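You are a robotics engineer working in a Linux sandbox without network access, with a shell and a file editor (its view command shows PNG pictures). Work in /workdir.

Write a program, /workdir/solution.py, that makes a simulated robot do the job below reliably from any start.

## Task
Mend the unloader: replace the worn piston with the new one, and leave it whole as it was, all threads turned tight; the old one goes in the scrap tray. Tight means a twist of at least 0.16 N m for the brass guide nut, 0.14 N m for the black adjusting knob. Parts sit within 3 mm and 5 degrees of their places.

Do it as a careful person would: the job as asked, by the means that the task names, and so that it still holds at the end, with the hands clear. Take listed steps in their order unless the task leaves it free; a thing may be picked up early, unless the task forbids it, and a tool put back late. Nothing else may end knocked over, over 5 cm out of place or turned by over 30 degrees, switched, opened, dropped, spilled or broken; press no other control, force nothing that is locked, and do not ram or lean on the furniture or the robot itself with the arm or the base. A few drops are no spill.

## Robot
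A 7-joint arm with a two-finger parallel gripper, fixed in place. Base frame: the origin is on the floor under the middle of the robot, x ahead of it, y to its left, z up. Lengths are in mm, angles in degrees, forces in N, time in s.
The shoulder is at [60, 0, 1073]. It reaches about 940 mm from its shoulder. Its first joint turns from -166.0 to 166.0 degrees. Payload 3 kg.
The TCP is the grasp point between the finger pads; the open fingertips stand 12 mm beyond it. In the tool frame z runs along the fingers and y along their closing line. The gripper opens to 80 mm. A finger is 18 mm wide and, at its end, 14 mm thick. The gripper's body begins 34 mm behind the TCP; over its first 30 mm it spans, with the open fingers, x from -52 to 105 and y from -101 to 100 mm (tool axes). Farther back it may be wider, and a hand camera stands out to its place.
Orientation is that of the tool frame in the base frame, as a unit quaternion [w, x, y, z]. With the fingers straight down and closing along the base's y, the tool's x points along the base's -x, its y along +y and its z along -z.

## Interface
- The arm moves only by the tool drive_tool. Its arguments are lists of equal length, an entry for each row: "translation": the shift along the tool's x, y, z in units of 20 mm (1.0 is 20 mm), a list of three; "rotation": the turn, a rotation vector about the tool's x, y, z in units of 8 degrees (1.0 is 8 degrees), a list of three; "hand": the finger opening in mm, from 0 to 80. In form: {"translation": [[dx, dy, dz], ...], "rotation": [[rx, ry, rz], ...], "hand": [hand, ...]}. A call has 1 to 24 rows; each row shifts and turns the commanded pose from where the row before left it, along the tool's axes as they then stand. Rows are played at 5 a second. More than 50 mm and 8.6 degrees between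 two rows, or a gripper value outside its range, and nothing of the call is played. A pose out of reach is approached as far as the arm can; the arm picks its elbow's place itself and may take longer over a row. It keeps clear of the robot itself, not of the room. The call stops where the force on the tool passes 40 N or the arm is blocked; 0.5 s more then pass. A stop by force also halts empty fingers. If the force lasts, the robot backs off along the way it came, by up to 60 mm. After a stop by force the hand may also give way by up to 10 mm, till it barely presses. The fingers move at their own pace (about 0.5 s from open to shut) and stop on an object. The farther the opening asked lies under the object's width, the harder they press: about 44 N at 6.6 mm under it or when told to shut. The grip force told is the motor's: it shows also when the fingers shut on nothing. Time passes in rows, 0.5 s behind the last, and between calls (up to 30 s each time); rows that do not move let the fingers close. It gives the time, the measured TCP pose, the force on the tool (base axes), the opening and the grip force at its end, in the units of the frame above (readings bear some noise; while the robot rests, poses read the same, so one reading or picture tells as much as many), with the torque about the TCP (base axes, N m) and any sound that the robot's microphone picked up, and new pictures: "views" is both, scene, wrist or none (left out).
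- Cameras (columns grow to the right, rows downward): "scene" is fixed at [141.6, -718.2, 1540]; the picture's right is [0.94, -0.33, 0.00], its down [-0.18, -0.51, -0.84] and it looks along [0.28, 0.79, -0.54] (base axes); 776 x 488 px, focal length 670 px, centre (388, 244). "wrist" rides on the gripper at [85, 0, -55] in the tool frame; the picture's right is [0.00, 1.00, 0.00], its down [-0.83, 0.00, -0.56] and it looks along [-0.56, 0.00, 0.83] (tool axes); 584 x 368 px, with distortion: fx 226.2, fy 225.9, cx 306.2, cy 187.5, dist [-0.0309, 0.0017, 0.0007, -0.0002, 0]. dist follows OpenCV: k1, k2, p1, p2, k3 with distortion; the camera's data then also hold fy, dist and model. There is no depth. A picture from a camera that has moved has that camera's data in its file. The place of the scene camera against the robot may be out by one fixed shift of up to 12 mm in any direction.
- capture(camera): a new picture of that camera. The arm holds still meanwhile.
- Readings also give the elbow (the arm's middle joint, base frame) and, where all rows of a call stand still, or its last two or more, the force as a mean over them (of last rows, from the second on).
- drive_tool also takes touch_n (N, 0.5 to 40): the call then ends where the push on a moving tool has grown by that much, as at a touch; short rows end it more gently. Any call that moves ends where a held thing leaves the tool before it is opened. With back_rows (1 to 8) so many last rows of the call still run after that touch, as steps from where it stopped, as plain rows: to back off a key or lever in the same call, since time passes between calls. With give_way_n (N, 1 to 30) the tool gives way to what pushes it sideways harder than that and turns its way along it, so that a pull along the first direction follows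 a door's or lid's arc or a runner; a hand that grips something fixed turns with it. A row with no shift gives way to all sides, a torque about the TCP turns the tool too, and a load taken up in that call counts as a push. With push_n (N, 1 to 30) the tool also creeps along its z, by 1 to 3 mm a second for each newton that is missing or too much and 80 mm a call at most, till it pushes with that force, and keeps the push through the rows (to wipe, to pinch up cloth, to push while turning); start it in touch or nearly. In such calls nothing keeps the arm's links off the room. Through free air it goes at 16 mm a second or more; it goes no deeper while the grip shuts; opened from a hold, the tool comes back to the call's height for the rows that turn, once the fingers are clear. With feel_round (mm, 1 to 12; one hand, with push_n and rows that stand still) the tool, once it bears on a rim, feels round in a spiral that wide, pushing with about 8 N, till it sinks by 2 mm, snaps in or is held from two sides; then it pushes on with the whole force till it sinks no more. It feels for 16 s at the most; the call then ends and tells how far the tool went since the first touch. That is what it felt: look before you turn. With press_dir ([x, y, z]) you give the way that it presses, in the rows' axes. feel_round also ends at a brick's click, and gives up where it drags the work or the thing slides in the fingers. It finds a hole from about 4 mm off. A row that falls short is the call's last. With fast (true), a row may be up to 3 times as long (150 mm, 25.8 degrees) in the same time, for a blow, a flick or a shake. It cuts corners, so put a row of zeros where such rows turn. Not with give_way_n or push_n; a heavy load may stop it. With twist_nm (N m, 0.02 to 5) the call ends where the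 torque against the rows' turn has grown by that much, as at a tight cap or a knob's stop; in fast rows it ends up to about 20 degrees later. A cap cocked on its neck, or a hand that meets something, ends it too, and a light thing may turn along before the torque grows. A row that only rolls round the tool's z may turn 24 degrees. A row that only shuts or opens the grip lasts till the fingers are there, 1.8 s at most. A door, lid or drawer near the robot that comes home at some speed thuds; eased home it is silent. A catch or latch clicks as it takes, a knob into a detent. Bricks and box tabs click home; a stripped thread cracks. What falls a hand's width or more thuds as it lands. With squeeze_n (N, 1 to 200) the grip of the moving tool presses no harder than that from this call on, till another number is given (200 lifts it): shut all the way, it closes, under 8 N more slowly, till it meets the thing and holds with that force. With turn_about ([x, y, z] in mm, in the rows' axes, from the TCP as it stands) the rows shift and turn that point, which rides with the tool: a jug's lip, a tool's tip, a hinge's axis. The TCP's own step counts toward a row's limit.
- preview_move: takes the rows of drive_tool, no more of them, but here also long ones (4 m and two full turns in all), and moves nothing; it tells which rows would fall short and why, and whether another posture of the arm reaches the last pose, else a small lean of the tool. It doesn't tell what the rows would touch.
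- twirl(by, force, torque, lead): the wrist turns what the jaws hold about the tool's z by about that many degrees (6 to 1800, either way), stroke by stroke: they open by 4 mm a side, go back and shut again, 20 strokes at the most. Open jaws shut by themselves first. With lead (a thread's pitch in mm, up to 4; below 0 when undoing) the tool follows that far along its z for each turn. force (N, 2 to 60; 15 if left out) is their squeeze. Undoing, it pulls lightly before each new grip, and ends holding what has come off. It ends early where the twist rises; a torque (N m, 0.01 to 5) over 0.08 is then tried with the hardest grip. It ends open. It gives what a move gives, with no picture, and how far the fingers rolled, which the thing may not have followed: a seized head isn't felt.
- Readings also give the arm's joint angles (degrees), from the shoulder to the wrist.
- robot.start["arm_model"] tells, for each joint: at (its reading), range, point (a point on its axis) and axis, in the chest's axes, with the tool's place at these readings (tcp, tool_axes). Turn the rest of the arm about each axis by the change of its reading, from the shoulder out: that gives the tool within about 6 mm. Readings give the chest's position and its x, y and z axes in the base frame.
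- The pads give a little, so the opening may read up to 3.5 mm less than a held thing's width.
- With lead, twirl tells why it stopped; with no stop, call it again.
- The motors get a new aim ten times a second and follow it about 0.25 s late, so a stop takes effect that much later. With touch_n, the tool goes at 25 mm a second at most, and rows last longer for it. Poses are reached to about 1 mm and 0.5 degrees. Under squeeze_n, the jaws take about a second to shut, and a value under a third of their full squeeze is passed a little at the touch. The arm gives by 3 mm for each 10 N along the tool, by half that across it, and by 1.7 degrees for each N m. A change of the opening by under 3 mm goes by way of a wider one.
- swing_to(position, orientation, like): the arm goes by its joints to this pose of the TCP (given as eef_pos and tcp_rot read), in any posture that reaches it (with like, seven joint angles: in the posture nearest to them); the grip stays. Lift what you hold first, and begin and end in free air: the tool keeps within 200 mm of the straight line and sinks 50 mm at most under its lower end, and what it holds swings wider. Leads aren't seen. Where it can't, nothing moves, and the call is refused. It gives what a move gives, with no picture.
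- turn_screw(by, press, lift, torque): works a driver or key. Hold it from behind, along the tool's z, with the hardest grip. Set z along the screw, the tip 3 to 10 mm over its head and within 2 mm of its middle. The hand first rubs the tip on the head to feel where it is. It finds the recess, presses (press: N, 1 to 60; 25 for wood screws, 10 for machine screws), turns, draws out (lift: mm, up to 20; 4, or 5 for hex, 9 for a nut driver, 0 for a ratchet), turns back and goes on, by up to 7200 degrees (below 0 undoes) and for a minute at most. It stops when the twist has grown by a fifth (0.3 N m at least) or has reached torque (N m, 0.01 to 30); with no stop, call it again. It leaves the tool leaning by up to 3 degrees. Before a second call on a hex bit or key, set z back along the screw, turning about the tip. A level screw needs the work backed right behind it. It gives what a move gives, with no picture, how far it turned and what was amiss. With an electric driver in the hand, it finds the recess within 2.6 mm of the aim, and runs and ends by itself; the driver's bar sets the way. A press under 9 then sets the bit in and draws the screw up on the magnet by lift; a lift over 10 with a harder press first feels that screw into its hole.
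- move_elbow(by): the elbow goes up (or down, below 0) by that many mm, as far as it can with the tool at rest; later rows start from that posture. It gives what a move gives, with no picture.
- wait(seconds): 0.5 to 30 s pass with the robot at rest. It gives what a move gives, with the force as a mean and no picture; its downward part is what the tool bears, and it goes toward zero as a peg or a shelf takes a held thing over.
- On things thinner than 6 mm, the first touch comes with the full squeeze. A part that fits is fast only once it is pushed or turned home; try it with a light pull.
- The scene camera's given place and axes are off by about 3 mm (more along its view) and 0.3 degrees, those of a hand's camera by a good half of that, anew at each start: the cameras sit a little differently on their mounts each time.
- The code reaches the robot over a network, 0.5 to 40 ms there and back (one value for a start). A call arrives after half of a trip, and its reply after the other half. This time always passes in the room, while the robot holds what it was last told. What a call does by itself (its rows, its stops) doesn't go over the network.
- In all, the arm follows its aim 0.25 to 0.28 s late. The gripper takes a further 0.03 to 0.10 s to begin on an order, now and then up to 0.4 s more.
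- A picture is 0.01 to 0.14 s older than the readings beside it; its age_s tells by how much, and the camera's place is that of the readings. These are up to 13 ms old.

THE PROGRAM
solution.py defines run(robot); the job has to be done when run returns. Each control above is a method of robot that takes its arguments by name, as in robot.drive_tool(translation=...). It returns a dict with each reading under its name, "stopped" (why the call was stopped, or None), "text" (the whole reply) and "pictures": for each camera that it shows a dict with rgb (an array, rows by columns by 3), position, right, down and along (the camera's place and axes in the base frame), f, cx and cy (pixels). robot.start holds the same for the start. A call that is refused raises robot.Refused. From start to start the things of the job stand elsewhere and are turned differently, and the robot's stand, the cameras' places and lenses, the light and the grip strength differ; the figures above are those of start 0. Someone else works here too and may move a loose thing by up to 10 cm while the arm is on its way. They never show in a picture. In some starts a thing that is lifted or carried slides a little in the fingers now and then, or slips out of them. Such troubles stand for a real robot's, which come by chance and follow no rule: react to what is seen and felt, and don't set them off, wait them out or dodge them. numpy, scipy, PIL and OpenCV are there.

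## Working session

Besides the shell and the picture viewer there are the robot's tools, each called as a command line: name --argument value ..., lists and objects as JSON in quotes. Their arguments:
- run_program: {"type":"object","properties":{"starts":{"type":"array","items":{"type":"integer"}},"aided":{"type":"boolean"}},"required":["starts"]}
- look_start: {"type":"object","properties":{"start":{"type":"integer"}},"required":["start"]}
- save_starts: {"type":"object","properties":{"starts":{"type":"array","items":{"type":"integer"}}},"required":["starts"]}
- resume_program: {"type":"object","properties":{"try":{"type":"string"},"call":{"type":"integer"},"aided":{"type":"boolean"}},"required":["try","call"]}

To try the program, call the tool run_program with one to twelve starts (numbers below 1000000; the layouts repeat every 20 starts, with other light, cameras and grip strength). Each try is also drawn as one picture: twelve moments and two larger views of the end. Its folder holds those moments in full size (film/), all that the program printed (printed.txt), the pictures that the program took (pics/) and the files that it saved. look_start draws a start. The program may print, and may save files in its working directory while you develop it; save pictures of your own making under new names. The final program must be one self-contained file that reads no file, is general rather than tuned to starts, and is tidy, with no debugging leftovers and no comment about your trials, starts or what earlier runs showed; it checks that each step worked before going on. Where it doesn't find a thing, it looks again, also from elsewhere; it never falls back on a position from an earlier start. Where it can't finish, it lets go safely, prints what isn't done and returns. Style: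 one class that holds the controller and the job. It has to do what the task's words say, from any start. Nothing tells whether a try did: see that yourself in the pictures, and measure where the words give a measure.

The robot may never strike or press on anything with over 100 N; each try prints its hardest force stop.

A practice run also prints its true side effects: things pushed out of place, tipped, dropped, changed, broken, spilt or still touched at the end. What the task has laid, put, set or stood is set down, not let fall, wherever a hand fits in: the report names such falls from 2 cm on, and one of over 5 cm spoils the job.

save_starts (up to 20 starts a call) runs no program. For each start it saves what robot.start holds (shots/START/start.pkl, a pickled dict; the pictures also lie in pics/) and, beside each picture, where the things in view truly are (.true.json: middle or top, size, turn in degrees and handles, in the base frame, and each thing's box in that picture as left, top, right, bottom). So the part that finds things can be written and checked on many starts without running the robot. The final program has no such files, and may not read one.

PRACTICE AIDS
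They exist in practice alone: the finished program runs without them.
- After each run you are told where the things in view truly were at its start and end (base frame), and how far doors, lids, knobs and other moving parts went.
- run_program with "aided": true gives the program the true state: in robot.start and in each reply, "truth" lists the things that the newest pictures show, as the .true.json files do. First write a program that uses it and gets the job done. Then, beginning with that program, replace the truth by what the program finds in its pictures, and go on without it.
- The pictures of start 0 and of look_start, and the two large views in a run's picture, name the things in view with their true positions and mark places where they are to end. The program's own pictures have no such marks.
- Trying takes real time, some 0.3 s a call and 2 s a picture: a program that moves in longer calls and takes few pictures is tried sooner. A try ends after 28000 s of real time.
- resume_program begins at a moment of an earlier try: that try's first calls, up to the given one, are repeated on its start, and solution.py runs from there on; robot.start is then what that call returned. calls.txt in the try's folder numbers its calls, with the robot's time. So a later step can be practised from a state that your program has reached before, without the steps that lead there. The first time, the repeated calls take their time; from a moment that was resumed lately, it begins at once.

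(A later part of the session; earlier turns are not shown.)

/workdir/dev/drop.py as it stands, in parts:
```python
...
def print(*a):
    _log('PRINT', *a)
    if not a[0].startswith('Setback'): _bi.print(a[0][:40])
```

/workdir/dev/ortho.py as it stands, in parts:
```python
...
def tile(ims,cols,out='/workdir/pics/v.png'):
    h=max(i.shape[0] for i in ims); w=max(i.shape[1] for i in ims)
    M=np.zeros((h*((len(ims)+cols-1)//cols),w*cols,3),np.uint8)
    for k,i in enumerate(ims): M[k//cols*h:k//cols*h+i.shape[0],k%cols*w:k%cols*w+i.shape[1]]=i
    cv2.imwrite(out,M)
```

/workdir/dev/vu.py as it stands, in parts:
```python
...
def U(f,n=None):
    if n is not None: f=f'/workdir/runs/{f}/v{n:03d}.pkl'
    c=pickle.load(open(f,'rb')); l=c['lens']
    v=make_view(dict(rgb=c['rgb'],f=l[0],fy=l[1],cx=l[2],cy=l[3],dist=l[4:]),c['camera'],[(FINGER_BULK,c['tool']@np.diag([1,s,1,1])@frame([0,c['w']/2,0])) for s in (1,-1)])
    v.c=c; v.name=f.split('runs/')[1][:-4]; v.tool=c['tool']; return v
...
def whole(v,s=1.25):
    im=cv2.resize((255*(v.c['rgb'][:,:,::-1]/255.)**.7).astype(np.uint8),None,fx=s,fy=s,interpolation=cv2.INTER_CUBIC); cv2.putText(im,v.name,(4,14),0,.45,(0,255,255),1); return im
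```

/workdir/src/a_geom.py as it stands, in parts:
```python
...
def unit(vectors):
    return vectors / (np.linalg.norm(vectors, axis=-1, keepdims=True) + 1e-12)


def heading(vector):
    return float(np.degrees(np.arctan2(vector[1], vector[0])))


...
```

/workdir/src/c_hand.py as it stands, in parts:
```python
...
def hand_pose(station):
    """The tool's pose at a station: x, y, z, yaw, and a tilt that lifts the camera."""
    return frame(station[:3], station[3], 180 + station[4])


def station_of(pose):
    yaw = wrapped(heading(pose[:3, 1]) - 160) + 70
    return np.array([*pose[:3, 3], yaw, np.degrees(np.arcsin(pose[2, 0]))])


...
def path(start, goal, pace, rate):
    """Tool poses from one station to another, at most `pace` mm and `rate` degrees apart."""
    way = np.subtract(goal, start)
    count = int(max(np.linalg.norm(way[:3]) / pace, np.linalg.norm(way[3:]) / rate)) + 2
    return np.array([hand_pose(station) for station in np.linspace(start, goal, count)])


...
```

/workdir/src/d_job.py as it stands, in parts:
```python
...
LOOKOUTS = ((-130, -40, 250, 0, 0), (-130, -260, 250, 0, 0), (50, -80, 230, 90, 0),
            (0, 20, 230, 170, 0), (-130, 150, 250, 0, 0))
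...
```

```bash
cd /workdir/runs; for d in 026*; do echo == $d; grep -h "DROP\|PRINT\|study\|Error" $d/log.txt | grep -v slipped | sed 's/^ *[0-9]* *//' | uniq -c | cut -c1-170 | head -20; done
```

```text
== 026_start300
      1 DROP collar [ -8.9  -9.7 173.2] call 88
      1 DROP worn piston [-35.6  64.  200.4] call 192
      1 study worn piston [-18.   -2.6  46. ] view -> False s=0.07 [ 0.   0.  86.1] lean 0 hd 1 TRUE [119.1 208.2  10.1] tilt 95 yaw 179.0 
      1 study worn piston [115.5 209.1  12.1] view -> True s=0.27 [119.  207.5   9.4] lean 95 hd -89 TRUE [119.1 208.2  10.1] tilt 95 yaw 179.0 
      8 PRINT Setback: the hand has no room at the worn piston
      1 PRINT Not done: take off the worn piston; fit the new piston; fit the nut; fit the spring; fit the collar; fit the knob; see that the worn piston is in the tray
== 026_start301
      1 DROP spring [-46.9 -94.1 179. ] call 107
      1 study spring [-45.9 -89.6  14. ] view -> True s=0.51 [-46.6 -89.6  13.9] lean 0 hd 2 TRUE [-46.7 -88.8  14.4] tilt 0 yaw -90.0 
      1 DROP new piston [  15.1 -145.8  198.1] call 210
      1 study new piston [111.6  32.2  12.1] view -> False s=0.20 [  20.9 -189.7   50. ] lean 0 hd -1 TRUE [ 110.3 -156.7   10.4] tilt 95 yaw -174.0 
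      1 study new piston [ 108.5 -155.4   12.1] view -> True s=0.32 [ 110.2 -157.1    9.3] lean 96 hd -90 TRUE [ 110.3 -156.7   10.4] tilt 95 yaw -174.0 
      9 PRINT Setback: something is in the way of the new piston
      1 PRINT Not done: fit the new piston; fit the nut; fit the spring; fit the collar; fit the knob; see that the worn piston is in the tray
== 026_start302
      1 DROP spring [-34.4 -66.4 176.7] call 109
      1 study spring [  35.6 -111.3   11. ] view -> True s=0.32 [  36.8 -111.5   10.4] lean 84 hd 150 TRUE [  37.1 -111.7   11.2] tilt 90 yaw -121.0 
      6 PRINT Setback: something is in the way of the spring
      1 PRINT Not done: take off the spring; take off the nut; take off the worn piston; fit the new piston; fit the nut; fit the spring; fit the collar; fit the knob; se
== 026_start303
      1 DROP knob [-120.3    0.3  176.8] call 71
      1 study knob [-120.7   -0.3   39.5] view -> True s=0.33 [-120.6   -0.4   39. ] lean 0 hd 23 TRUE [-121.2    0.1   39.3] tilt 0 yaw 113.0 
      1 DROP worn piston [-89.3 203.7 123.5] call 193
      1 study worn piston [-71.  237.6  12.1] view -> False s=0.20 [ 0.   0.  85.6] lean 0 hd 0 TRUE [-88.5 203.1  50.3] tilt 0 yaw -90.0 
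      1 study worn piston [-142.9 -304.9   46. ] view -> False s=0.05 [ 0.   0.  85.6] lean 0 hd 0 TRUE [-88.5 203.1  50.3] tilt 0 yaw -90.0 
      1 study worn piston [-132.   319.3   12.1] view -> False s=0.14 [ 0.   0.  85.6] lean 0 hd 0 TRUE [-88.5 203.1  50.3] tilt 0 yaw -90.0 
      1 study worn piston [-113.8  232.7   12.1] view -> False s=0.19 [ 0.   0.  85.6] lean 0 hd 0 TRUE [-88.5 203.1  50.3] tilt 0 yaw -90.0 
      1 study worn piston [-87.2 204.1  46. ] view -> True s=0.38 [-88.8 203.5  50.2] lean 0 hd -4 TRUE [-88.5 203.1  50.3] tilt 0 yaw -90.0 
      1 DROP new piston [  19.8 -189.6  178.3] call 260
      1 PRINT Setback: the fingers missed the new piston
      1 study new piston [  33.5 -161.3   12.1] view -> True s=0.38 [  21.6 -155.5   24. ] lean 90 hd 90 TRUE [  21.  -155.7   24.3] tilt 90 yaw 0.0 
      1 DROP nut [-119.1 -318.3  116.3] call 355
      1 DROP spring [-119.8 -238.5   86. ] call 446
      1 PRINT The unloader is mended.
== 026_start304
      1 DROP knob [  0.2  -0.1 180. ] call 68
      1 DROP collar [-68.6 -92.6 176.2] call 108
      1 study collar [-66.2 -87.    5.5] view -> True s=0.56 [-65.8 -86.4   5.1] lean 0 hd 1 TRUE [-66.  -86.6   5.3] tilt 0 yaw -90.0 
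      1 DROP new piston [  9.3 -87.6 197.3] call 231
      1 study new piston [114.5  27.   12.1] view -> False s=0.21 [  21.1 -189.5   50. ] lean 0 hd -1 TRUE [ 11.  -89.5  46.3] tilt 0 yaw -90.0 
      1 study new piston [119.  134.6  12.1] view -> True s=0.24 [124.6 126.8  13.1] lean 85 hd 91 TRUE [ 11.  -89.5  46.3] tilt 0 yaw -90.0 
      9 PRINT Setback: the hand has no room at the new piston
      1 PRINT Not done: fit the new piston; fit the nut; fit the spring; fit the collar; fit the knob; see that the worn piston is in the tray
== 026_start305
      1 DROP knob [-119.5    1.   224.6] call 69
      1 study knob [-116.9   -0.5   39.5] view -> True s=0.35 [-117.7   -0.6   39. ] lean 0 hd -19 TRUE [-118.1    0.    39.2] tilt 0 yaw 116.0 
      1 DROP nut [ -57.1 -153.7  188.8] call 169
      1 study nut [ -52.5 -145.4   11.5] view -> True s=0.48 [ -52.6 -145.1   11.3] lean 0 hd 25 TRUE [ -52.9 -144.9   11.2] tilt 0 yaw -156.0 
      1 DROP new piston [  8.6 -88.3 198. ] call 222
      1 study new piston [ 75.2 -70.8  12.1] view -> True s=0.40 [ 76.6 -70.9  10.1] lean 95 hd 50 TRUE [ 76.  -70.7  10.2] tilt 95 yaw 142.0 
      1 DROP nut [-22.7 -62.6 190.2] call 326
      1 study nut [ -26.  -171.5   11.5] view -> True s=0.49 [ -25.4 -171.2   11.7] lean 0 hd 37 TRUE [ -25.9 -170.8   11.2] tilt 0 yaw -83.0 
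      1 study nut [ -57.2 -136.7   11.5] view -> True s=0.41 [ -56.6 -136.3   11.1] lean 180 hd -137 TRUE [ -56.9 -136.9   11.2] tilt 180 yaw 163.0 
      5 PRINT Setback: the hand's way is blocked
      4 PRINT Setback: the hand is caught on its way up
     10 PRINT Setback: the hand's way is blocked
      1 PRINT Not done: fit the nut; fit the spring; fit the collar; fit the knob; see that the worn piston is in the tray
== 026_start306
      1 DROP worn piston [ -6.5  44.9 200.2] call 187
      1 study worn piston [-18.3  -2.7  46. ] view -> False s=0.08 [ 0.  -0.  85.8] lean 0 hd -1 TRUE [-156.    30.    10.1] tilt 95 yaw -103.0 
      1 study worn piston [-143.3 -319.9   46. ] view -> False s=0.04 [ 0.  -0.  85.8] lean 0 hd -1 TRUE [-156.    30.    10.1] tilt 95 yaw -103.0 
      1 study worn piston [-37.9 141.2  12.1] view -> False s=0.08 [ 0.  -0.  85.8] lean 0 hd -1 TRUE [-156.    30.    10.1] tilt 95 yaw -103.0 
      1 study worn piston [-156.7   27.3   12.1] view -> False s=0.21 [ 0.  -0.  85.8] lean 0 hd -1 TRUE [-156.    30.    10.1] tilt 95 yaw -103.0 
      1 study worn piston [-156.8   31.    12.1] view -> False s=0.21 [ 0.  -0.  85.8] lean 0 hd -1 TRUE [-156.    30.    10.1] tilt 95 yaw -103.0 
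      1 PRINT Setback: the worn piston is not to be seen
      1 study worn piston [-18.   -2.9  46. ] view -> False s=0.07 [ 0.  -0.  85.8] lean 0 hd -1 TRUE [-156.    30.    10.1] tilt 95 yaw -103.0 
      1 study worn piston [-143.7 -319.8   46. ] view -> False s=0.04 [ 0.  -0.  85.8] lean 0 hd -1 TRUE [-156.    30.    10.1] tilt 95 yaw -103.0 
      1 study worn piston [-30.3 121.2  12.1] view -> False s=0.10 [ 0.  -0.  85.8] lean 0 hd -1 TRUE [-156.    30.    10.1] tilt 95 yaw -103.0 
      1 study worn piston [-156.7   27.4   12.1] view -> False s=0.21 [ 0.  -0.  85.8] lean 0 hd -1 TRUE [-156.    30.    10.1] tilt 95 yaw -103.0 
      1 study worn piston [-155.9   30.9   12.1] view -> False s=0.21 [ 0.  -0.  85.8] lean 0 hd -1 TRUE [-156.    30.    10.1] tilt 95 yaw -103.0 
      1 PRINT Setback: the worn piston is not to be seen
      1 study worn piston [-18.   -2.8  46. ] view -> False s=0.08 [ 0.  -0.  85.8] lean 0 hd -1 TRUE [-156.    30.    10.1] tilt 95 yaw -103.0 
      1 study worn piston [-16.9 -19.2  46. ] view -> False s=0.08 [ 0.  -0.  85.8] lean 0 hd -1 TRUE [-156.    30.    10.1] tilt 95 yaw -103.0 
      1 study worn piston [-149.7   28.    12.1] view -> False s=0.21 [ 0.  -0.  85.8] lean 0 hd -1 TRUE [-156.    30.    10.1] tilt 95 yaw -103.0 
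      1 study worn piston [-156.6   30.6   12.1] view -> False s=0.21 [ 0.  -0.  85.8] lean 0 hd -1 TRUE [-156.    30.    10.1] tilt 95 yaw -103.0 
      1 PRINT Setback: the worn piston is not to be seen
      1 study worn piston [-18.4  -2.8  46. ] view -> False s=0.06 [ 0.  -0.  85.8] lean 0 hd -1 TRUE [-156.    30.    10.1] tilt 95 yaw -103.0 
      1 study worn piston [-143.5 -320.8   46. ] view -> False s=0.03 [ 0.  -0.  85.8] lean 0 hd -1 TRUE [-156.    30.    10.1] tilt 95 yaw -103.0 
== 026_start307
      1 DROP collar [-102.5 -136.8  176.2] call 90
      1 study collar [-100.3 -131.     5.5] view -> True s=0.54 [-100.5 -130.8    5.1] lean 0 hd 0 TRUE [-100.1 -130.7    5.4] tilt 0 yaw -90.0 
      1 DROP worn piston [ -6.1  12.9 199.9] call 190
      1 DROP new piston [  15.6 -146.6  197.5] call 227
      1 study new piston [ 28.5 -73.1  12.1] view -> True s=0.40 [ 23.3 -70.3  13.5] lean 91 hd -92 TRUE [ 23.  -90.8  13.4] tilt 89 yaw -7.0 
      7 PRINT Setback: the new piston is no longer where it was
      1 PRINT Not done: fit the new piston; fit the nut; fit the spring; fit the collar; fit the knob; see that the worn piston is in the tray
```

```bash
cd /workdir/runs; for s in 301:"new piston" 302:spring 304:"new piston" 307:"new piston"; do echo == $s; awk "/DROP ${s#*:}/{f=1} f" 026_start${s%%:*}/log.txt | grep -v "> \|sight.*False s=0.0" | sed -n 3,34p | sed 's/  */ /g' | cut -c1-175 | awk '/ look /{printf "L%s ", $3; next} 1'; done
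```

```text
== 301:new piston
L38 L39 L40 L41 L42  398 search [(0.23, [112.0, 32.0, 12.0], 90), (0.23, [112.0, 32.0, 12.0], 90), (0.23, [111.0, 32.0, 12.0], 90), (0.22, [95.0, -156.0, 12.0], 90)] 16s
L43 L44 L45 L46  432 search [(0.3, [109.0, -155.0, 12.0], 90), (0.3, [109.0, -155.0, 12.0], 90), (0.28, [110.0, -156.0, 12.0], 90), (0.27, [110.0, -155.0, 12.0], 90)] 6s
L47 L48 L49 L50  466 PRINT Setback: something is in the way of the new piston
L51 L52  484 PRINT Setback: something is in the way of the new piston
L53 L54  502 PRINT Setback: something is in the way of the new piston
L55 L56  520 PRINT Setback: something is in the way of the new piston
L57 L58  538 PRINT Setback: something is in the way of the new piston
L59 L60  556 PRINT Setback: something is in the way of the new piston
L61 == 302:spring
L21 L22 L23 L24 L25  227 search [(0.37, [36.0, -111.0, 11.0], 90), (0.34, [35.0, -111.0, 11.0], 90), (0.34, [35.0, -111.0, 11.0], 90), (0.22, [32.0, -111.0, 14.0], 0)] 1s
L26 L27 L28 L29 L30 L31 L32 L33  292 * preview_move would fall short: row 14 (row 14: joint 5 at its end (1 is at the shoulder); short by 6.0 mm and 8.0 degrees; no clear posture reaches the last pose from h
 296 * drive_tool out of reach, approached as far as the arm can: row 13 (row 13: joint 6 at its end (1 is at the shoulder); short by 7.0 mm and 1.0 degrees) [0.1, 1.1, 0.0] [
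 299 PRINT Setback: something is in the way of the spring
L34  304 * preview_move would fall short: row 14 (row 14: joint 5 at its end (1 is at the shoulder); short by 7.0 mm and 9.0 degrees; no clear posture reaches the last pose from h
 307 * drive_tool out of reach, approached as far as the arm can: row 12 (row 12: joint 6 at its end (1 is at the shoulder); short by 4.0 mm and 0.0 degrees) [0.6, 0.1, -0.7] 
 310 PRINT Setback: something is in the way of the spring
L35  315 * preview_move would fall short: row 14 (row 14: joint 5 at its end (1 is at the shoulder); short by 7.0 mm and 9.0 degrees; no clear posture reaches the last pose from h
 318 * drive_tool out of reach, approached as far as the arm can: row 12 (row 12: joint 6 at its end (1 is at the shoulder); short by 6.0 mm and 0.0 degrees) [0.3, 0.7, 0.0] [
 321 PRINT Setback: something is in the way of the spring
L36  325 * preview_move would fall short: row 14 (row 14: joint 5 at its end (1 is at the shoulder); short by 7.0 mm and 9.0 degrees; no clear posture reaches the last pose from h
 329 * drive_tool out of reach, approached as far as the arm can: row 13 (row 13: joint 6 at its end (1 is at the shoulder); short by 7.0 mm and 1.0 degrees) [-1.0, 0.1, 1.4] 
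 332 PRINT Setback: something is in the way of the spring
L37  336 * preview_move would fall short: row 14 (row 14: joint 5 at its end (1 is at the shoulder); short by 7.0 mm and 9.0 degrees; no clear posture reaches the last pose from h
 340 * drive_tool out of reach, approached as far as the arm can: row 13 (row 13: joint 6 at its end (1 is at the shoulder); short by 6.0 mm and 1.0 degrees) [-0.4, 0.4, 0.8] 
== 304:new piston
L39 L40 L41 L42 L43  452 search [(0.25, [115.0, 27.0, 12.0], 90), (0.25, [115.0, 27.0, 12.0], 90), (0.25, [112.0, 27.0, 12.0], 90), (0.25, [112.0, 27.0, 12.0], 90)] 9s
L44 L45 L46 L47  479 search [(0.3, [119.0, 135.0, 12.0], 90), (0.28, [120.0, 151.0, 12.0], 90), (0.26, [112.0, 163.0, 12.0], 90), (0.18, [112.0, 90.0, 12.0], 90)] 10s
L48 L49 L50  502 PRINT Setback: the hand has no room at the new piston
L51  507 PRINT Setback: the hand has no room at the new piston
L52  509 PRINT Setback: the hand has no room at the new piston
L53  511 PRINT Setback: the hand has no room at the new piston
L54  513 PRINT Setback: the hand has no room at the new piston
L55  515 PRINT Setback: the hand has no room at the new piston
L56  518 PRINT Setback: the hand has no room at the new piston
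L57  520 PRINT Setback: the hand has no room at the new piston
L58  522 PRINT Setback: the hand has no room at the new piston
 524 PRINT Not done: fit the new piston; fit the nut; fit the spring; fit the collar; fit the knob; see that the worn piston is in the tray
== 307:new piston
L39 L40 L41 L42 L43  439 search [(0.35, [29.0, -73.0, 12.0], 90), (0.35, [26.0, -72.0, 12.0], 90), (0.34, [29.0, -73.0, 12.0], 90), (0.31, [27.0, -73.0, 12.0], 90)] 10s
L44 L45 L46 L47 L48  479 PRINT Setback: the new piston is no longer where it was
L49 L50 L51  500 PRINT Setback: the new piston is no longer where it was
L52 L53 L54  520 PRINT Setback: the new piston is no longer where it was
L55 L56 L57  541 PRINT Setback: the new piston is no longer where it was
L58 L59 L60  562 PRINT Setback: the new piston is no longer where it was
L61 L62 L63  582 PRINT Setback: the new piston is no longer where it was
```

```bash
cd /workdir/dev; python - <<'E'
from vu import *
tile([whole(U('026_start%d'%s,n),1.1) for s,n in ((304,43),(304,47),(307,45),(307,48),(301,48),(301,50))],2)
print(U('026_start301',50).c['places'].get('leaflet'))
E
cd ../runs; awk '/DROP new/{f=1} f' 026_start301/log.txt | grep "plan_grasp\|lower" | head -3 | cut -c1-200;  awk '/DROP spring/{f=1} f' 026_start302/log.txt | grep "plan_\|lower\|slid\|close_f\| \* " | head -12 | cut -c1-420; echo; grep -B14 -A4 -m1 "way is blocked" 026_start305/log.txt | cut -c1-330
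```

```text
[[  0.82  -0.07   0.57 114.  ]
 [  0.06   1.     0.04  85.  ]
 [ -0.57   0.     0.82   0.  ]
 [  0.     0.     0.     1.  ]]
 450   plan_grasp new piston -> ([ 110.2 -171.1   16.4   89.9  -30. ],32.0)  
 463   lower [ 110.2 -171.1   51.7   89.9  -30. ] 0 -> 0.0 [ 110.6 -171.5   51.7   89.6  -29.9] F[0.4, -0.2, -0.7] Tz0.01 w31.8 g0.0 
 466   lower [ 109.7 -168.9   16.4   89.9  -30. ] 8 -> 20.9 [ 110.6 -169.6   37.3   89.7  -29.7] F[0.3, 1.0, 0.9] Tz-0.01 w31.8 g0.0 
 240   plan_grasp spring -> ([  33.4 -109.5   15.4  -30.   -15. ],42.0)  
 250   lower [  33.4 -109.5   48.6  -30.   -15. ] 0 -> 0.7 [  33.3 -110.1   49.3  -30.   -15.1] F[0.0, 0.5, -0.1] Tz0.01 w42.5 g0.0 
 255   lower [  36.3 -111.6   15.4  -30.   -15. ] 8 -> 0.9 [  36.2 -111.5   16.3  -30.   -15.1] F[0.2, 0.8, 0.4] Tz-0.01 w42.5 g0.1 
 259   close_fingers spring -> None [  33.  -109.2   16.7  -30.   -14.9] F[-0.4, -0.1, 0.1] Tz-0.02 w21.8 g23.9 
 259  plan_set_down -> ([-120. -280.    0.],[-116.  -280.    21.4    0.    50. ])  
 272  has_slid view -> True m=0.79 [-119.4 -279.3  176.9] lean 26 hd 179 fit [-119.4 -279.3  176.9] lean 26 hd 179 TRUE [-119.8 -278.8  178.2] tilt 155 yaw -124.0 
 272  plan_set_down -> ([-120. -240.    0.],[-125.3 -239.9   18.6    0.   -10. ])  
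 275  has_slid view -> False m=0.81 [-119.7 -240.1  179.3] lean 86 hd 180 fit [-117.8 -240.1  176.3] lean 74 hd 180 TRUE [-120.8 -239.8  180.2] tilt 95 yaw -95.0 
 286  lower [-125.3 -239.9    8.6    0.   -10. ] 25 -> 9.4 [-126.1 -239.9   18.    -0.3  -10.1] F[-0.2, -0.4, 2.1] Tz-0.01 w21.8 g23.5 
 292      * preview_move would fall short: row 14 (row 14: joint 5 at its end (1 is at the shoulder); short by 6.0 mm and 8.0 degrees; no clear posture reaches the last pose from here; it does with the tool turned by [11.0, 0.0, 11.0] degrees about the base axes)
 292   plan_grasp spring -> ([-127.  -240.    16.4    0.1  -30. ],42.0)  
 296      * drive_tool out of reach, approached as far as the arm can: row 13 (row 13: joint 6 at its end (1 is at the shoulder); short by 7.0 mm and 1.0 degrees) [0.1, 1.1, 0.0] [-0.02, 0.0, 0.01] call 161 {'touch_n': 4} [55.4 -0.2 96.2] [-0.  0. -0.]

 864  look 98 [-122.6 -101.6  160.8    0.2    0. ]
 864  sight nut P[-122.9 -101.9   23. ] view -> True s=0.43 [-134.  -103.2   11.5] lean 180 hd -77 TRUE [-134.  -103.    11.2] tilt 180 yaw -137.0 
 864  > pick_up nut call 454
 864   plan_grasp nut -> ([-134.  -103.2   16.4   43.5  -30. ],50.0)  
 873   lower [-134.  -103.2   49.    43.5  -30. ] 0 -> -1.1 [-133.3 -103.3   47.9   43.3  -30. ] F[-0.7, 0.7, 0.0] Tz0.01 w50.1 g0.0 
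 874   look 99 [-133.3 -103.6   48.2   43.3  -30. ]
 874   sight nut P[-134.  -103.2   23. ] view -> True s=0.36 [-133.2 -102.8   11.5] lean 180 hd -77 TRUE [-134.  -103.    11.2] tilt 180 yaw -137.0 
 878   lower [-133.2 -102.8   16.4   43.5  -30. ] 8 -> -0.6 [-133.2 -102.9   15.8   43.2  -30.1] F[0.4, -0.2, 0.4] Tz0.02 w50.1 g0.0 
 878   look 100 [-133.3 -102.9   15.9   43.3  -30. ]
 878   sight nut P[-133.2 -102.8   23. ] view -> True s=0.30 [-132.9 -101.6   11.5] lean 180 hd -76 TRUE [-134.  -103.    11.2] tilt 180 yaw -137.0 
 879   close_fingers nut -> None [-133.3 -103.    15.8   43.3  -30. ] F[0.2, -0.1, 0.0] Tz-0.01 w29.7 g37.7 
 879 > set_down call 464
 879  plan_set_down -> ([-150.  -80.    0.],[-154.1  -80.    21.   180.    50. ])  
 888    * drive_tool out of reach, approached as far as the arm can: row 7 (row 7: joint 5, 6 at its end (1 is at the shoulder); short by 3.0 mm and 8.0 degrees) [-0.2, -0.2, -1.7] [0.0, -0.02, -0.02] call 468 {} [-20.1  10.   -5.7] [  21.8   79.9 -123.9]
 891 PRINT Setback: the hand's way is blocked
 891 > set_down call 468
 891     * preview_move would fall short: row 2, 3, 4 (row 2: joint 5, 6 at its end (1 is at the shoulder); short by 13.0 mm and 11.0 degrees; another posture of the arm reaches the last pose)
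 891     * preview_move would fall short: row 2, 3, 4, 5 (row 2: joint 5, 6 at its end (1 is at the shoulder); short by 21.0 mm and 11.0 degrees; another posture of the arm reaches the last pose)
 891     * preview_move would fall short: row 2, 3, 4, 5 (row 2: joint 5, 6 at its end (1 is at the shoulder); short by 23.0 mm and 11.0 degrees; another posture of the arm reaches the last pose)
```

View /workdir/pics/v.png

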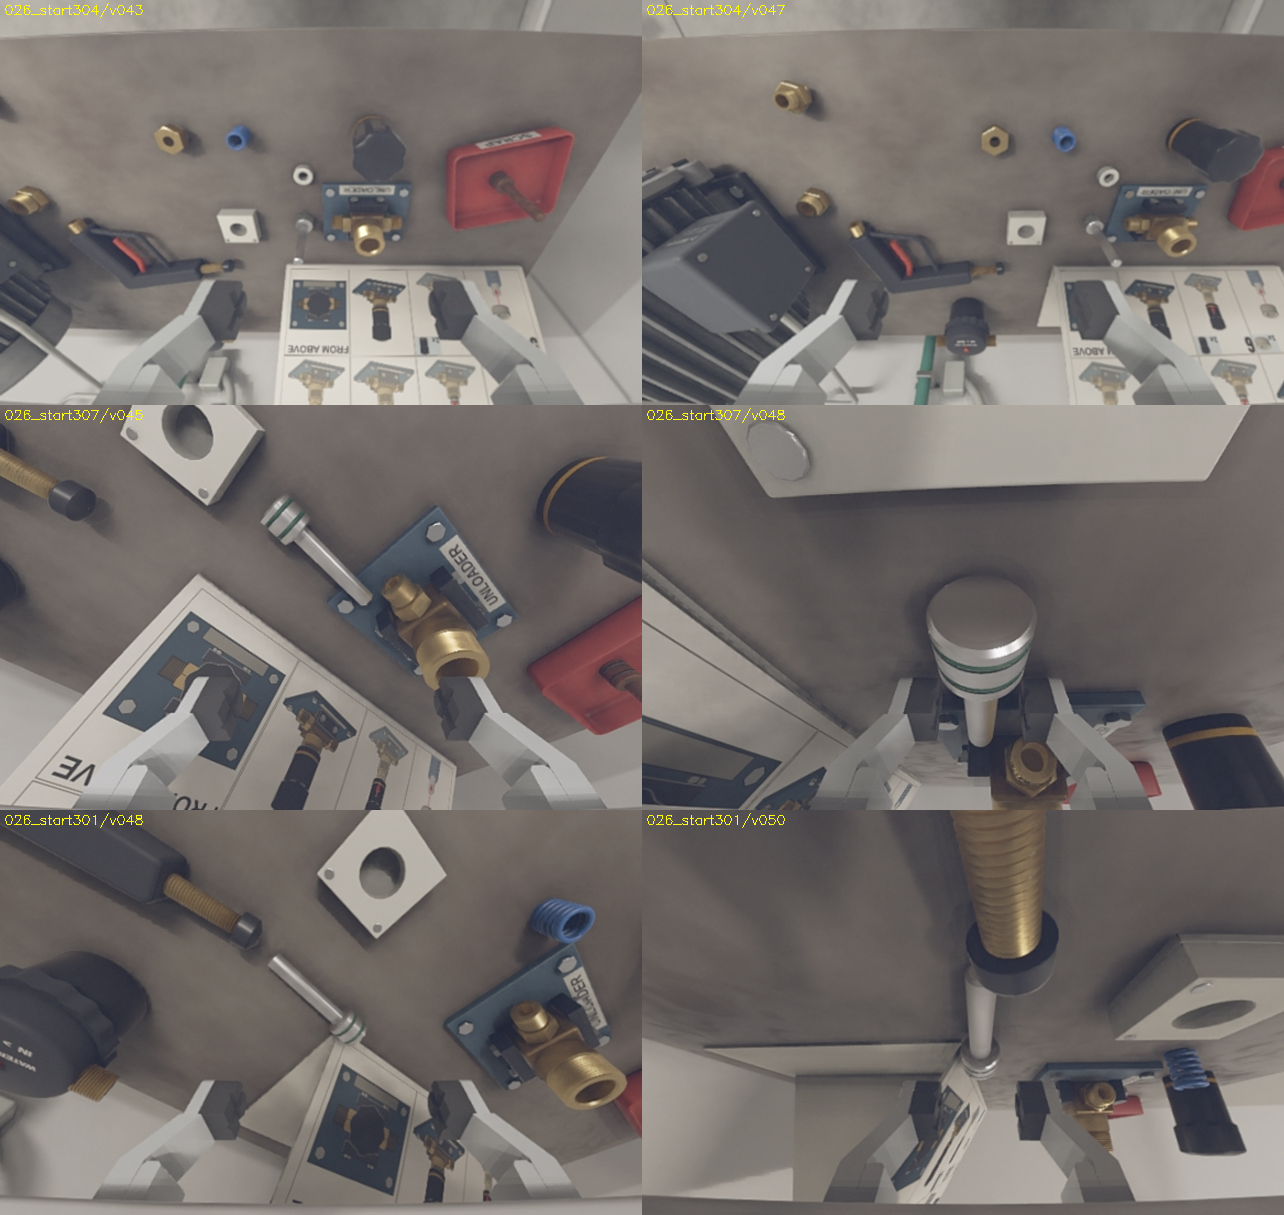

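```bash
cd /workdir/dev
cat > k1.py <<'E'
from vu import *
from scipy.optimize import least_squares
S=pickle.load(open(sorted(glob.glob('/workdir/shots/*/start.pkl'))[0],'rb')); A=S['arm_model']
J=A['joints'] if 'joints' in A else None
if __name__=='__main__': print(A)
E
python k1.py | cut -c1-1500
```

```text
{'at': [70.34, -14.55, 0.43, 128.55, 0.11, 66.0, 70.72], 'range': [[-164.0, 164.0], [-99.0, 99.0], [-164.0, 164.0], [6.0, 174.0], [-164.0, 164.0], [-33.0, 179.0], [-209.0, 119.0]], 'point': [[60.0, 0.0, 0.0], [60.0, 0.0, 0.0], [33.3, -74.7, 305.9], [59.6, 0.7, 326.6], [186.4, 363.5, 245.7], [186.4, 363.5, 245.7], [215.5, 446.5, 138.7]], 'axis': [[0.0, 0.0, 1.0], [-0.9417, 0.3365, 0.0], [-0.0845, -0.2365, 0.9679], [-0.9441, 0.3296, -0.0019], [0.3018, 0.8622, -0.4068], [-0.9438, 0.3304, -0.0001], [0.0, -0.0001, -1.0]], 'slides': [False, False, False, False, False, False, False], 'tcp': [215.5, 446.5, 38.7], 'tool_axes': [[-1.0, 0.0002, 0.0], [0.0002, 1.0, -0.0001], [0.0, -0.0001, -1.0]]}
```

```bash
cd /workdir/dev; cat > k1.py <<'E'
from vu import *
S=pickle.load(open(sorted(glob.glob('/workdir/shots/*/start.pkl'))[0],'rb')); A=S['arm_model']
at=np.array(A['at']); rg=np.array(A['range']); P=np.array(A['point'])+[0,0,1073]; X=np.array(A['axis'])
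def fk(q):
    R=np.eye(3); t=np.zeros(3); ps=[];xs=[]
    for p,x,r in zip(P,X,Rotation.from_rotvec(X*np.radians(q-at)[:,None]).as_matrix()):
        ps.append(R@p+t); xs.append(R@x); t=t+R@(p-r@p); R=R@r
    tcp=R@(np.array(A['tcp'])+[0,0,1073])+t; xs=np.array(xs)
    return tcp,R@np.array(A['tool_axes']).T,np.r_[np.cross(xs,tcp-np.array(ps)).T/300,xs.T]
def follow(q,poses):
    for T in poses:
        for _ in range(12):
            p,R,J=fk(q); e=np.r_[(T[:3,3]-p)/300,Rotation.from_matrix(T[:3,:3]@R.T).as_rotvec()]
            if abs(e).max()<2e-3: break
            q=np.clip(q+np.degrees(J.T@np.linalg.solve(J@J.T+1e-4*np.eye(6),e)).clip(-15,15),*rg.T)
        if abs(e).max()>.01: return None
    return q
for v in ((490,250),(540,200),(590,400),(690,250)):
  for spot in ((-135,-120),(-135,-280)):
    p=np.r_[np.add(v,spot),740]; rad=heading(p-[60,0,0]); print(v,spot,'radial',round(rad))
    q0=follow(at,path([215,446,1111,0,0],[*p[:2],900,0,0],60,10))
    for tilt in (-45,-30,-15,30,50):
        o=[]
        for yaw in range(-45,181,45):
            q=follow(q0,[*path([*p[:2],900,0,0],[*p[:2],900,yaw,0],99,30),*path([*p[:2],900,yaw,0],[*p[:2],900,yaw,tilt],99,8),*path([*p[:2],900,yaw,tilt],[*p,yaw,tilt],40,8)])
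            ol=np.degrees(np.arcsin(hand_pose([*p,yaw,tilt])[:2,2]@unit(p[:2]-[60,0])))
            o.append('%3.0f:'%ol+('     --       ' if q is None else '%4.0f %4.0f %4.0f'%tuple(q[4:])))
        if tilt in(-45,-30,50): print('  ',tilt,' | '.join(o))
E
python k1.py
```

```text
(490, 250) (-135, -120) radial 24
   -45  15:     --        |  40:     --        |  41:     --        |  17: -29   -4  -94 | -15: -34   41 -112 | -40: -37   67 -135
   -30  10:     --        |  27:     --        |  28:     --        |  12: -22  -13  -83 | -10: -42   27 -102 | -27: -47   51 -129
   50 -16:  65   73   -3 | -45:  34   72  -11 | -46:   7   63  -20 | -18: -29   47  -20 |  16: -86   37   -2 |  45:     --       
(490, 250) (-135, -280) radial -6Traceback (most recent call last):
  File "/workdir/dev/k1.py", line 25, in <module>
    q=follow(q0,[*path([*p[:2],900,0,0],[*p[:2],900,yaw,0],99,30),*path([*p[:2],900,yaw,0],[*p[:2],900,yaw,tilt],99,8),*path([*p[:2],900,yaw,tilt],[*p,yaw,tilt],40,8)])
  File "/workdir/dev/k1.py", line 13, in follow
    p,R,J=fk(q); e=np.r_[(T[:3,3]-p)/300,Rotation.from_matrix(T[:3,:3]@R.T).as_rotvec()]
          ~~^^^
  File "/workdir/dev/k1.py", line 6, in fk
    for p,x,r in zip(P,X,Rotation.from_rotvec(X*np.radians(q-at)[:,None]).as_matrix()):
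                                                           ~^~~
TypeError: unsupported operand type(s) for -: 'NoneType' and 'float'
```

```bash
cd /workdir/runs; awk '/DROP new/{f=1} f' 026_start305/log.txt | grep -v "look \|> put\|> pick\|> set\|spot_is\|s=0.0\|search" | sed 's/  */ /g' | cut -c1-165 | head -62
```

```text
 418 DROP new piston [ 8.6 -88.3 198. ] call 222
 425 PRINT Setback: the new piston slipped out of the fingers
 430 sight new piston P[ 20.6 -190. 4. ] view -> False s=0.19 [ 20.6 -190. 50. ] lean 0 hd -1 TRUE [ 76. -70.7 10.2] tilt 95 yaw 142.0 
 435 sight new piston P[ 20.6 -190. 4. ] view -> False s=0.20 [ 20.6 -190. 50. ] lean 0 hd -1 TRUE [ 76. -70.7 10.2] tilt 95 yaw 142.0 
 467 study new piston [ 75.2 -70.8 12.1] view -> True s=0.40 [ 76.6 -70.9 10.1] lean 95 hd 50 TRUE [ 76. -70.7 10.2] tilt 95 yaw 142.0 
 467 plan_grasp new piston -> ([ 85.5 -60.2 13.6 20.3 0. ],32.0) 
 478 lower [ 85.5 -60.2 51.9 20.3 0. ] 0 -> 0.0 [ 85.6 -59.6 51.9 20.6 0. ] F[0.1, -0.3, 0.0] Tz-0.02 w32.2 g0.0 
 478 sight new piston P[ 47.4 -106.2 13.9] view -> True s=0.41 [ 76.7 -71.1 10.1] lean 95 hd 50 TRUE [ 76. -70.7 10.2] tilt 95 yaw 142.0 
 482 lower [ 85.6 -60.3 13.6 20.3 0. ] 8 -> 0.4 [ 85.5 -59.4 14.1 20.6 -0.1] F[0.7, 0.9, 0.5] Tz0.03 w32.2 g0.1 
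 483 sight new piston P[ 47.4 -106.4 13.9] view -> True s=0.42 [ 76.4 -70.6 10.1] lean 95 hd 51 TRUE [ 76. -70.7 10.2] tilt 95 yaw 142.0 
 484 close_fingers new piston -> None [ 85.4 -59.4 14. 20.6 -0.2] F[-1.0, 0.7, 0.4] Tz0.0 w10.7 g37.7 
 484 plan_set_down -> ([-150. 120. 0.],[-159.4 129.4 21.6 135. -10. ]) 
 497 has_slid view -> False m=0.40 [-149.1 120.1 139.3] lean 86 hd 135 fit [-151.3 122.3 134.3] lean 80 hd 135 TRUE [-148.3 119. 138.2] tilt 85 yaw -137.0 
 505 lower [-159.4 129.4 11.6 135. -10. ] 25 -> 8.6 [-159.3 128.7 20.2 134.9 -9.7] F[0.1, -0.6, -1.1] Tz0.01 w10.7 g38.0 
 515 sight new piston P[-117.5 87.4 12. ] view -> True s=0.26 [-157.3 122.3 12. ] lean 90 hd 135 TRUE [-153.3 118. 10.2] tilt 95 yaw -134.0 
 515 plan_grasp new piston -> ([-167.2 132.3 16.3 134.8 45. ],32.0) 
 525 lower [-167.2 132.3 50. 134.8 45. ] 0 -> 1.4 [-166.5 131.6 51.4 135. 45. ] F[0.2, -0.4, 0.5] Tz0.01 w32.4 g0.1 
 526 sight new piston P[-124.9 89.7 12. ] view -> True s=0.38 [-153.2 119.2 12. ] lean 90 hd 133 TRUE [-153.3 118. 10.2] tilt 95 yaw -134.0 
 530 lower [-163.1 129.2 16.3 134.8 45. ] 8 -> 0.2 [-164.5 128.2 16.6 135. 45. ] F[-0.1, 0.2, -0.1] Tz0.02 w32.4 g0.1 
 530 sight new piston P[-122. 85.5 12. ] view -> True s=0.40 [-153.2 118.8 12. ] lean 90 hd 133 TRUE [-153.3 118. 10.2] tilt 95 yaw -134.0 
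 531 close_fingers new piston -> None [-164.4 128.3 16.7 135. 45.1] F[-0.2, -0.6, 0.5] Tz0.04 w11.4 g37.8 
 531 plan_set_down -> ([-150. -80. 0.],[-154.7 -80. 60.7 0. -45. ]) 
 548 has_slid view -> False m=0.66 [-150.3 -80. 170.7] lean 0 hd 8 fit [-147.3 -80. 170.1] lean 2 hd 8 TRUE [-148. -80. 170.2] tilt 4 yaw 64.0 
 556 lower [-154.7 -80. 50.7 0. -45. ] 25 -> 11.6 [-154.2 -79.3 62.3 0.1 -45. ] F[0.4, 0.2, -0.3] Tz0.01 w11.3 g37.7 
 563 sight new piston P[-150. -80. 0.] view -> True s=0.33 [-150. -79.6 46. ] lean 0 hd 8 TRUE [-150. -80. 46.2] tilt 0 yaw 64.0 
 563 plan_grasp new piston -> ([-150. -79.6 74. 0. 0. ],32.0) 
 567 lower [-150. -79.6 118. 0. 0. ] 0 -> 0.6 [-150.9 -79.9 118.6 0.1 -0.1] F[0.1, -0.5, -0.6] Tz0.0 w32.5 g0.1 
 567 sight new piston P[-150. -79.6 0. ] view -> True s=0.33 [-149.9 -79.5 46. ] lean 0 hd 8 TRUE [-150. -80. 46.2] tilt 0 yaw 64.0 
 572 lower [-149.9 -79.5 74. 0. 0. ] 8 -> 0.4 [-149.9 -79.5 74.4 0.1 -0.1] F[0.5, -0.1, 0.5] Tz-0.01 w32.5 g0.0 
 572 sight new piston P[-149.9 -79.5 0. ] view -> True s=0.34 [-149.9 -79.7 46. ] lean 0 hd 9 TRUE [-150. -80. 46.2] tilt 0 yaw 64.0 
 574 close_fingers new piston -> None [-150.1 -79.6 74.4 0.1 0.1] F[-0.4, 0.8, 1.1] Tz0.03 w11.9 g38.1 
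 574 > insert call 297
 584 has_slid view -> False m=0.59 [ -0.5 -0.6 171.3] lean 0 hd 9 fit [ 1.2 -0.6 166.6] lean 4 hd 9 TRUE [ -0.1 -0.8 171.2] tilt 0 yaw 64.0 
 598 lower [ -0.1 0. 110.4 0. -0.1] 120 -> 4.1 [ 0.3 0.2 114.5 0.1 0. ] F[0.0, 0.0, 0.4] Tz-0.03 w11.9 g38.8 
 603 sight new piston P[ 0. 0. 40.] view -> True s=0.32 [-0. 0. 86.9] lean 0 hd 0 TRUE [ 0.9 0.2 86.2] tilt 0 yaw 64.0 
 606 sight nut P[ -52.6 -145.1 -0.2] view -> True s=0.50 [ -52.8 -145.3 11.3] lean 0 hd 24 TRUE [ -52.9 -144.9 11.2] tilt 0 yaw -156.0 
 606 plan_grasp nut -> ([ -52.8 -145.3 28.8 24. 0. ],50.0) 
 614 lower [ -52.8 -145.3 48.8 24. 0. ] 0 -> 0.1 [ -52.7 -145.8 49. 24. 0.2] F[0.3, 0.5, -0.7] Tz-0.01 w49.5 g0.2 
 615 sight nut P[ -52.8 -145.3 -0.2] view -> True s=0.51 [ -52.5 -145.1 11.3] lean 0 hd 24 TRUE [ -52.9 -144.9 11.2] tilt 0 yaw -156.0 
 618 lower [ -52.5 -145.1 28.8 24. 0. ] 8 -> 0.0 [ -52.3 -145. 28.9 24. 0.2] F[-0.4, 0.5, -0.1] Tz0.0 w49.5 g0.1 
 619 sight nut P[ -52.5 -145.1 -0.2] view -> True s=0.47 [ -52.6 -145.3 11.3] lean 0 hd 24 TRUE [ -52.9 -144.9 11.2] tilt 0 yaw -156.0 
 620 close_fingers nut -> None [ -52.6 -144.9 29.6 24. 0.2] F[0.3, 0.4, -0.3] Tz0.0 w29.4 g38.0 
 620 > insert call 322
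 628 * drive_tool heard: thud [-0.9, -1.1, 0.4] [0.03, -0.03, 0.02] call 325 {} [-78.8 20.4 -0. ] [ 0. -0. -70.9]
 628 DROP nut [-22.7 -62.6 190.2] call 326
 635 PRINT Setback: the nut slipped out of the fingers
 644 sight nut P[ 0. 0. 66.] view -> False s=0.12 [ -52.6 -145.3 11.3] lean 0 hd 24 TRUE [ -25.9 -170.8 11.2] tilt 0 yaw -83.0 
 649 sight nut P[ 0. 0. 66.] view -> False s=0.15 [ -52.6 -145.3 11.3] lean 0 hd 24 TRUE [ -25.9 -170.8 11.2] tilt 0 yaw -83.0 
 670 study nut [ -26. -171.5 11.5] view -> True s=0.49 [ -25.4 -171.2 11.7] lean 0 hd 37 TRUE [ -25.9 -170.8 11.2] tilt 0 yaw -83.0 
 670 plan_grasp nut -> ([ -25.4 -171.2 29.2 -22.7 0. ],50.0) 
 682 lower [ -25.4 -171.2 49.2 -22.7 0. ] 0 -> -0.6 [ -25.1 -172.2 48.7 -22.5 -0. ] F[0.8, 0.7, -0.5] Tz0.03 w49.9 g0.1 
 682 sight nut P[ -25.4 -171.2 0.2] view -> True s=0.50 [ -25.6 -171.3 11.7] lean 0 hd 38 TRUE [ -25.9 -170.8 11.2] tilt 0 yaw -83.0 
 686 lower [ -25.6 -171.3 29.2 -22.7 0. ] 8 -> -0.4 [ -25.7 -171.5 28.9 -22.6 -0.1] F[0.3, -0.1, -0.2] Tz-0.03 w49.9 g0.0 
 686 sight nut P[ -25.6 -171.3 0.2] view -> True s=0.49 [ -25.5 -171.1 11.7] lean 0 hd 37 TRUE [ -25.9 -170.8 11.2] tilt 0 yaw -83.0 
 688 close_fingers nut -> None [ -25.7 -171.8 28.9 -22.6 -0.1] F[0.8, -0.3, -0.9] Tz0.01 w29.6 g38.1 
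 688 > insert call 355
 695 PRINT Setback: the nut slipped out of the fingers
 703 sight nut P[ 0. 0. 66.] view -> False s=0.11 [ -25.5 -171.1 11.7] lean 0 hd 37 TRUE [ -56.9 -136.9 11.2] tilt 180 yaw 163.0 
 709 sight nut P[ 0. 0. 66.] view -> False s=0.12 [ -25.5 -171.1 11.7] lean 0 hd 37 TRUE [ -56.9 -136.9 11.2] tilt 180 yaw 163.0 
 729 study nut [ -57.2 -136.7 11.5] view -> True s=0.41 [ -56.6 -136.3 11.1] lean 180 hd -137 TRUE [ -56.9 -136.9 11.2] tilt 180 yaw 163.0 
 729 plan_grasp nut -> ([ -56.6 -136.2 16.4 -16.6 -30. ],50.0) 
 742 lower [ -56.6 -136.2 48.6 -16.6 -30. ] 0 -> -0.6 [ -56.3 -137.8 48. -16.6 -29.9] F[-0.5, -0.3, 0.5] Tz-0.02 w50.1 g0.0 
```

```bash
cd /workdir/dev; cat >> vu.py <<'E'
def lookouts(run):
    """(view, earlier) pairs at the lookouts after the survey"""
    first={}; out=[]
    for f in sorted(glob.glob(f'/workdir/runs/{run}/v*.pkl')):
        c=pickle.load(open(f,'rb')); s=station_of(c['tool'])
        for i,l in enumerate(LOOKOUTS):
            if 'valve' in c['places'] and np.linalg.norm(s-l)<12:
                if i not in first: first[i]=f
                elif 'holder' in c['places']: out.append((f,first[i],i))
    return out
E
cat > t16.py <<'E'
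from vu import *
def changed2(view, earlier):
    now, then, near = cv2.blur(view.colour, (3, 3)), cv2.blur(earlier.colour, (3, 3)), np.ones((5, 5))
    return np.maximum(now - cv2.dilate(then, near), cv2.erode(then, near) - now).max(2) > 0.1
ims=[]
for run,k in (('026_start304',1),('026_start306',0),('026_start300',1),('026_start303',1)):
    f,e,i=lookouts(run)[k]; v,e=U(f),U(e); m=changed2(v,e)
    im=whole(v,1.2); cs,_=cv2.findContours(cv2.resize(m.astype(np.uint8),None,fx=1.2,fy=1.2),cv2.RETR_LIST,cv2.CHAIN_APPROX_NONE); cv2.drawContours(im,cs,-1,(0,255,0),1); ims.append(im)
tile(ims,2)
E
python t16.py
```

```text
(no output)
```

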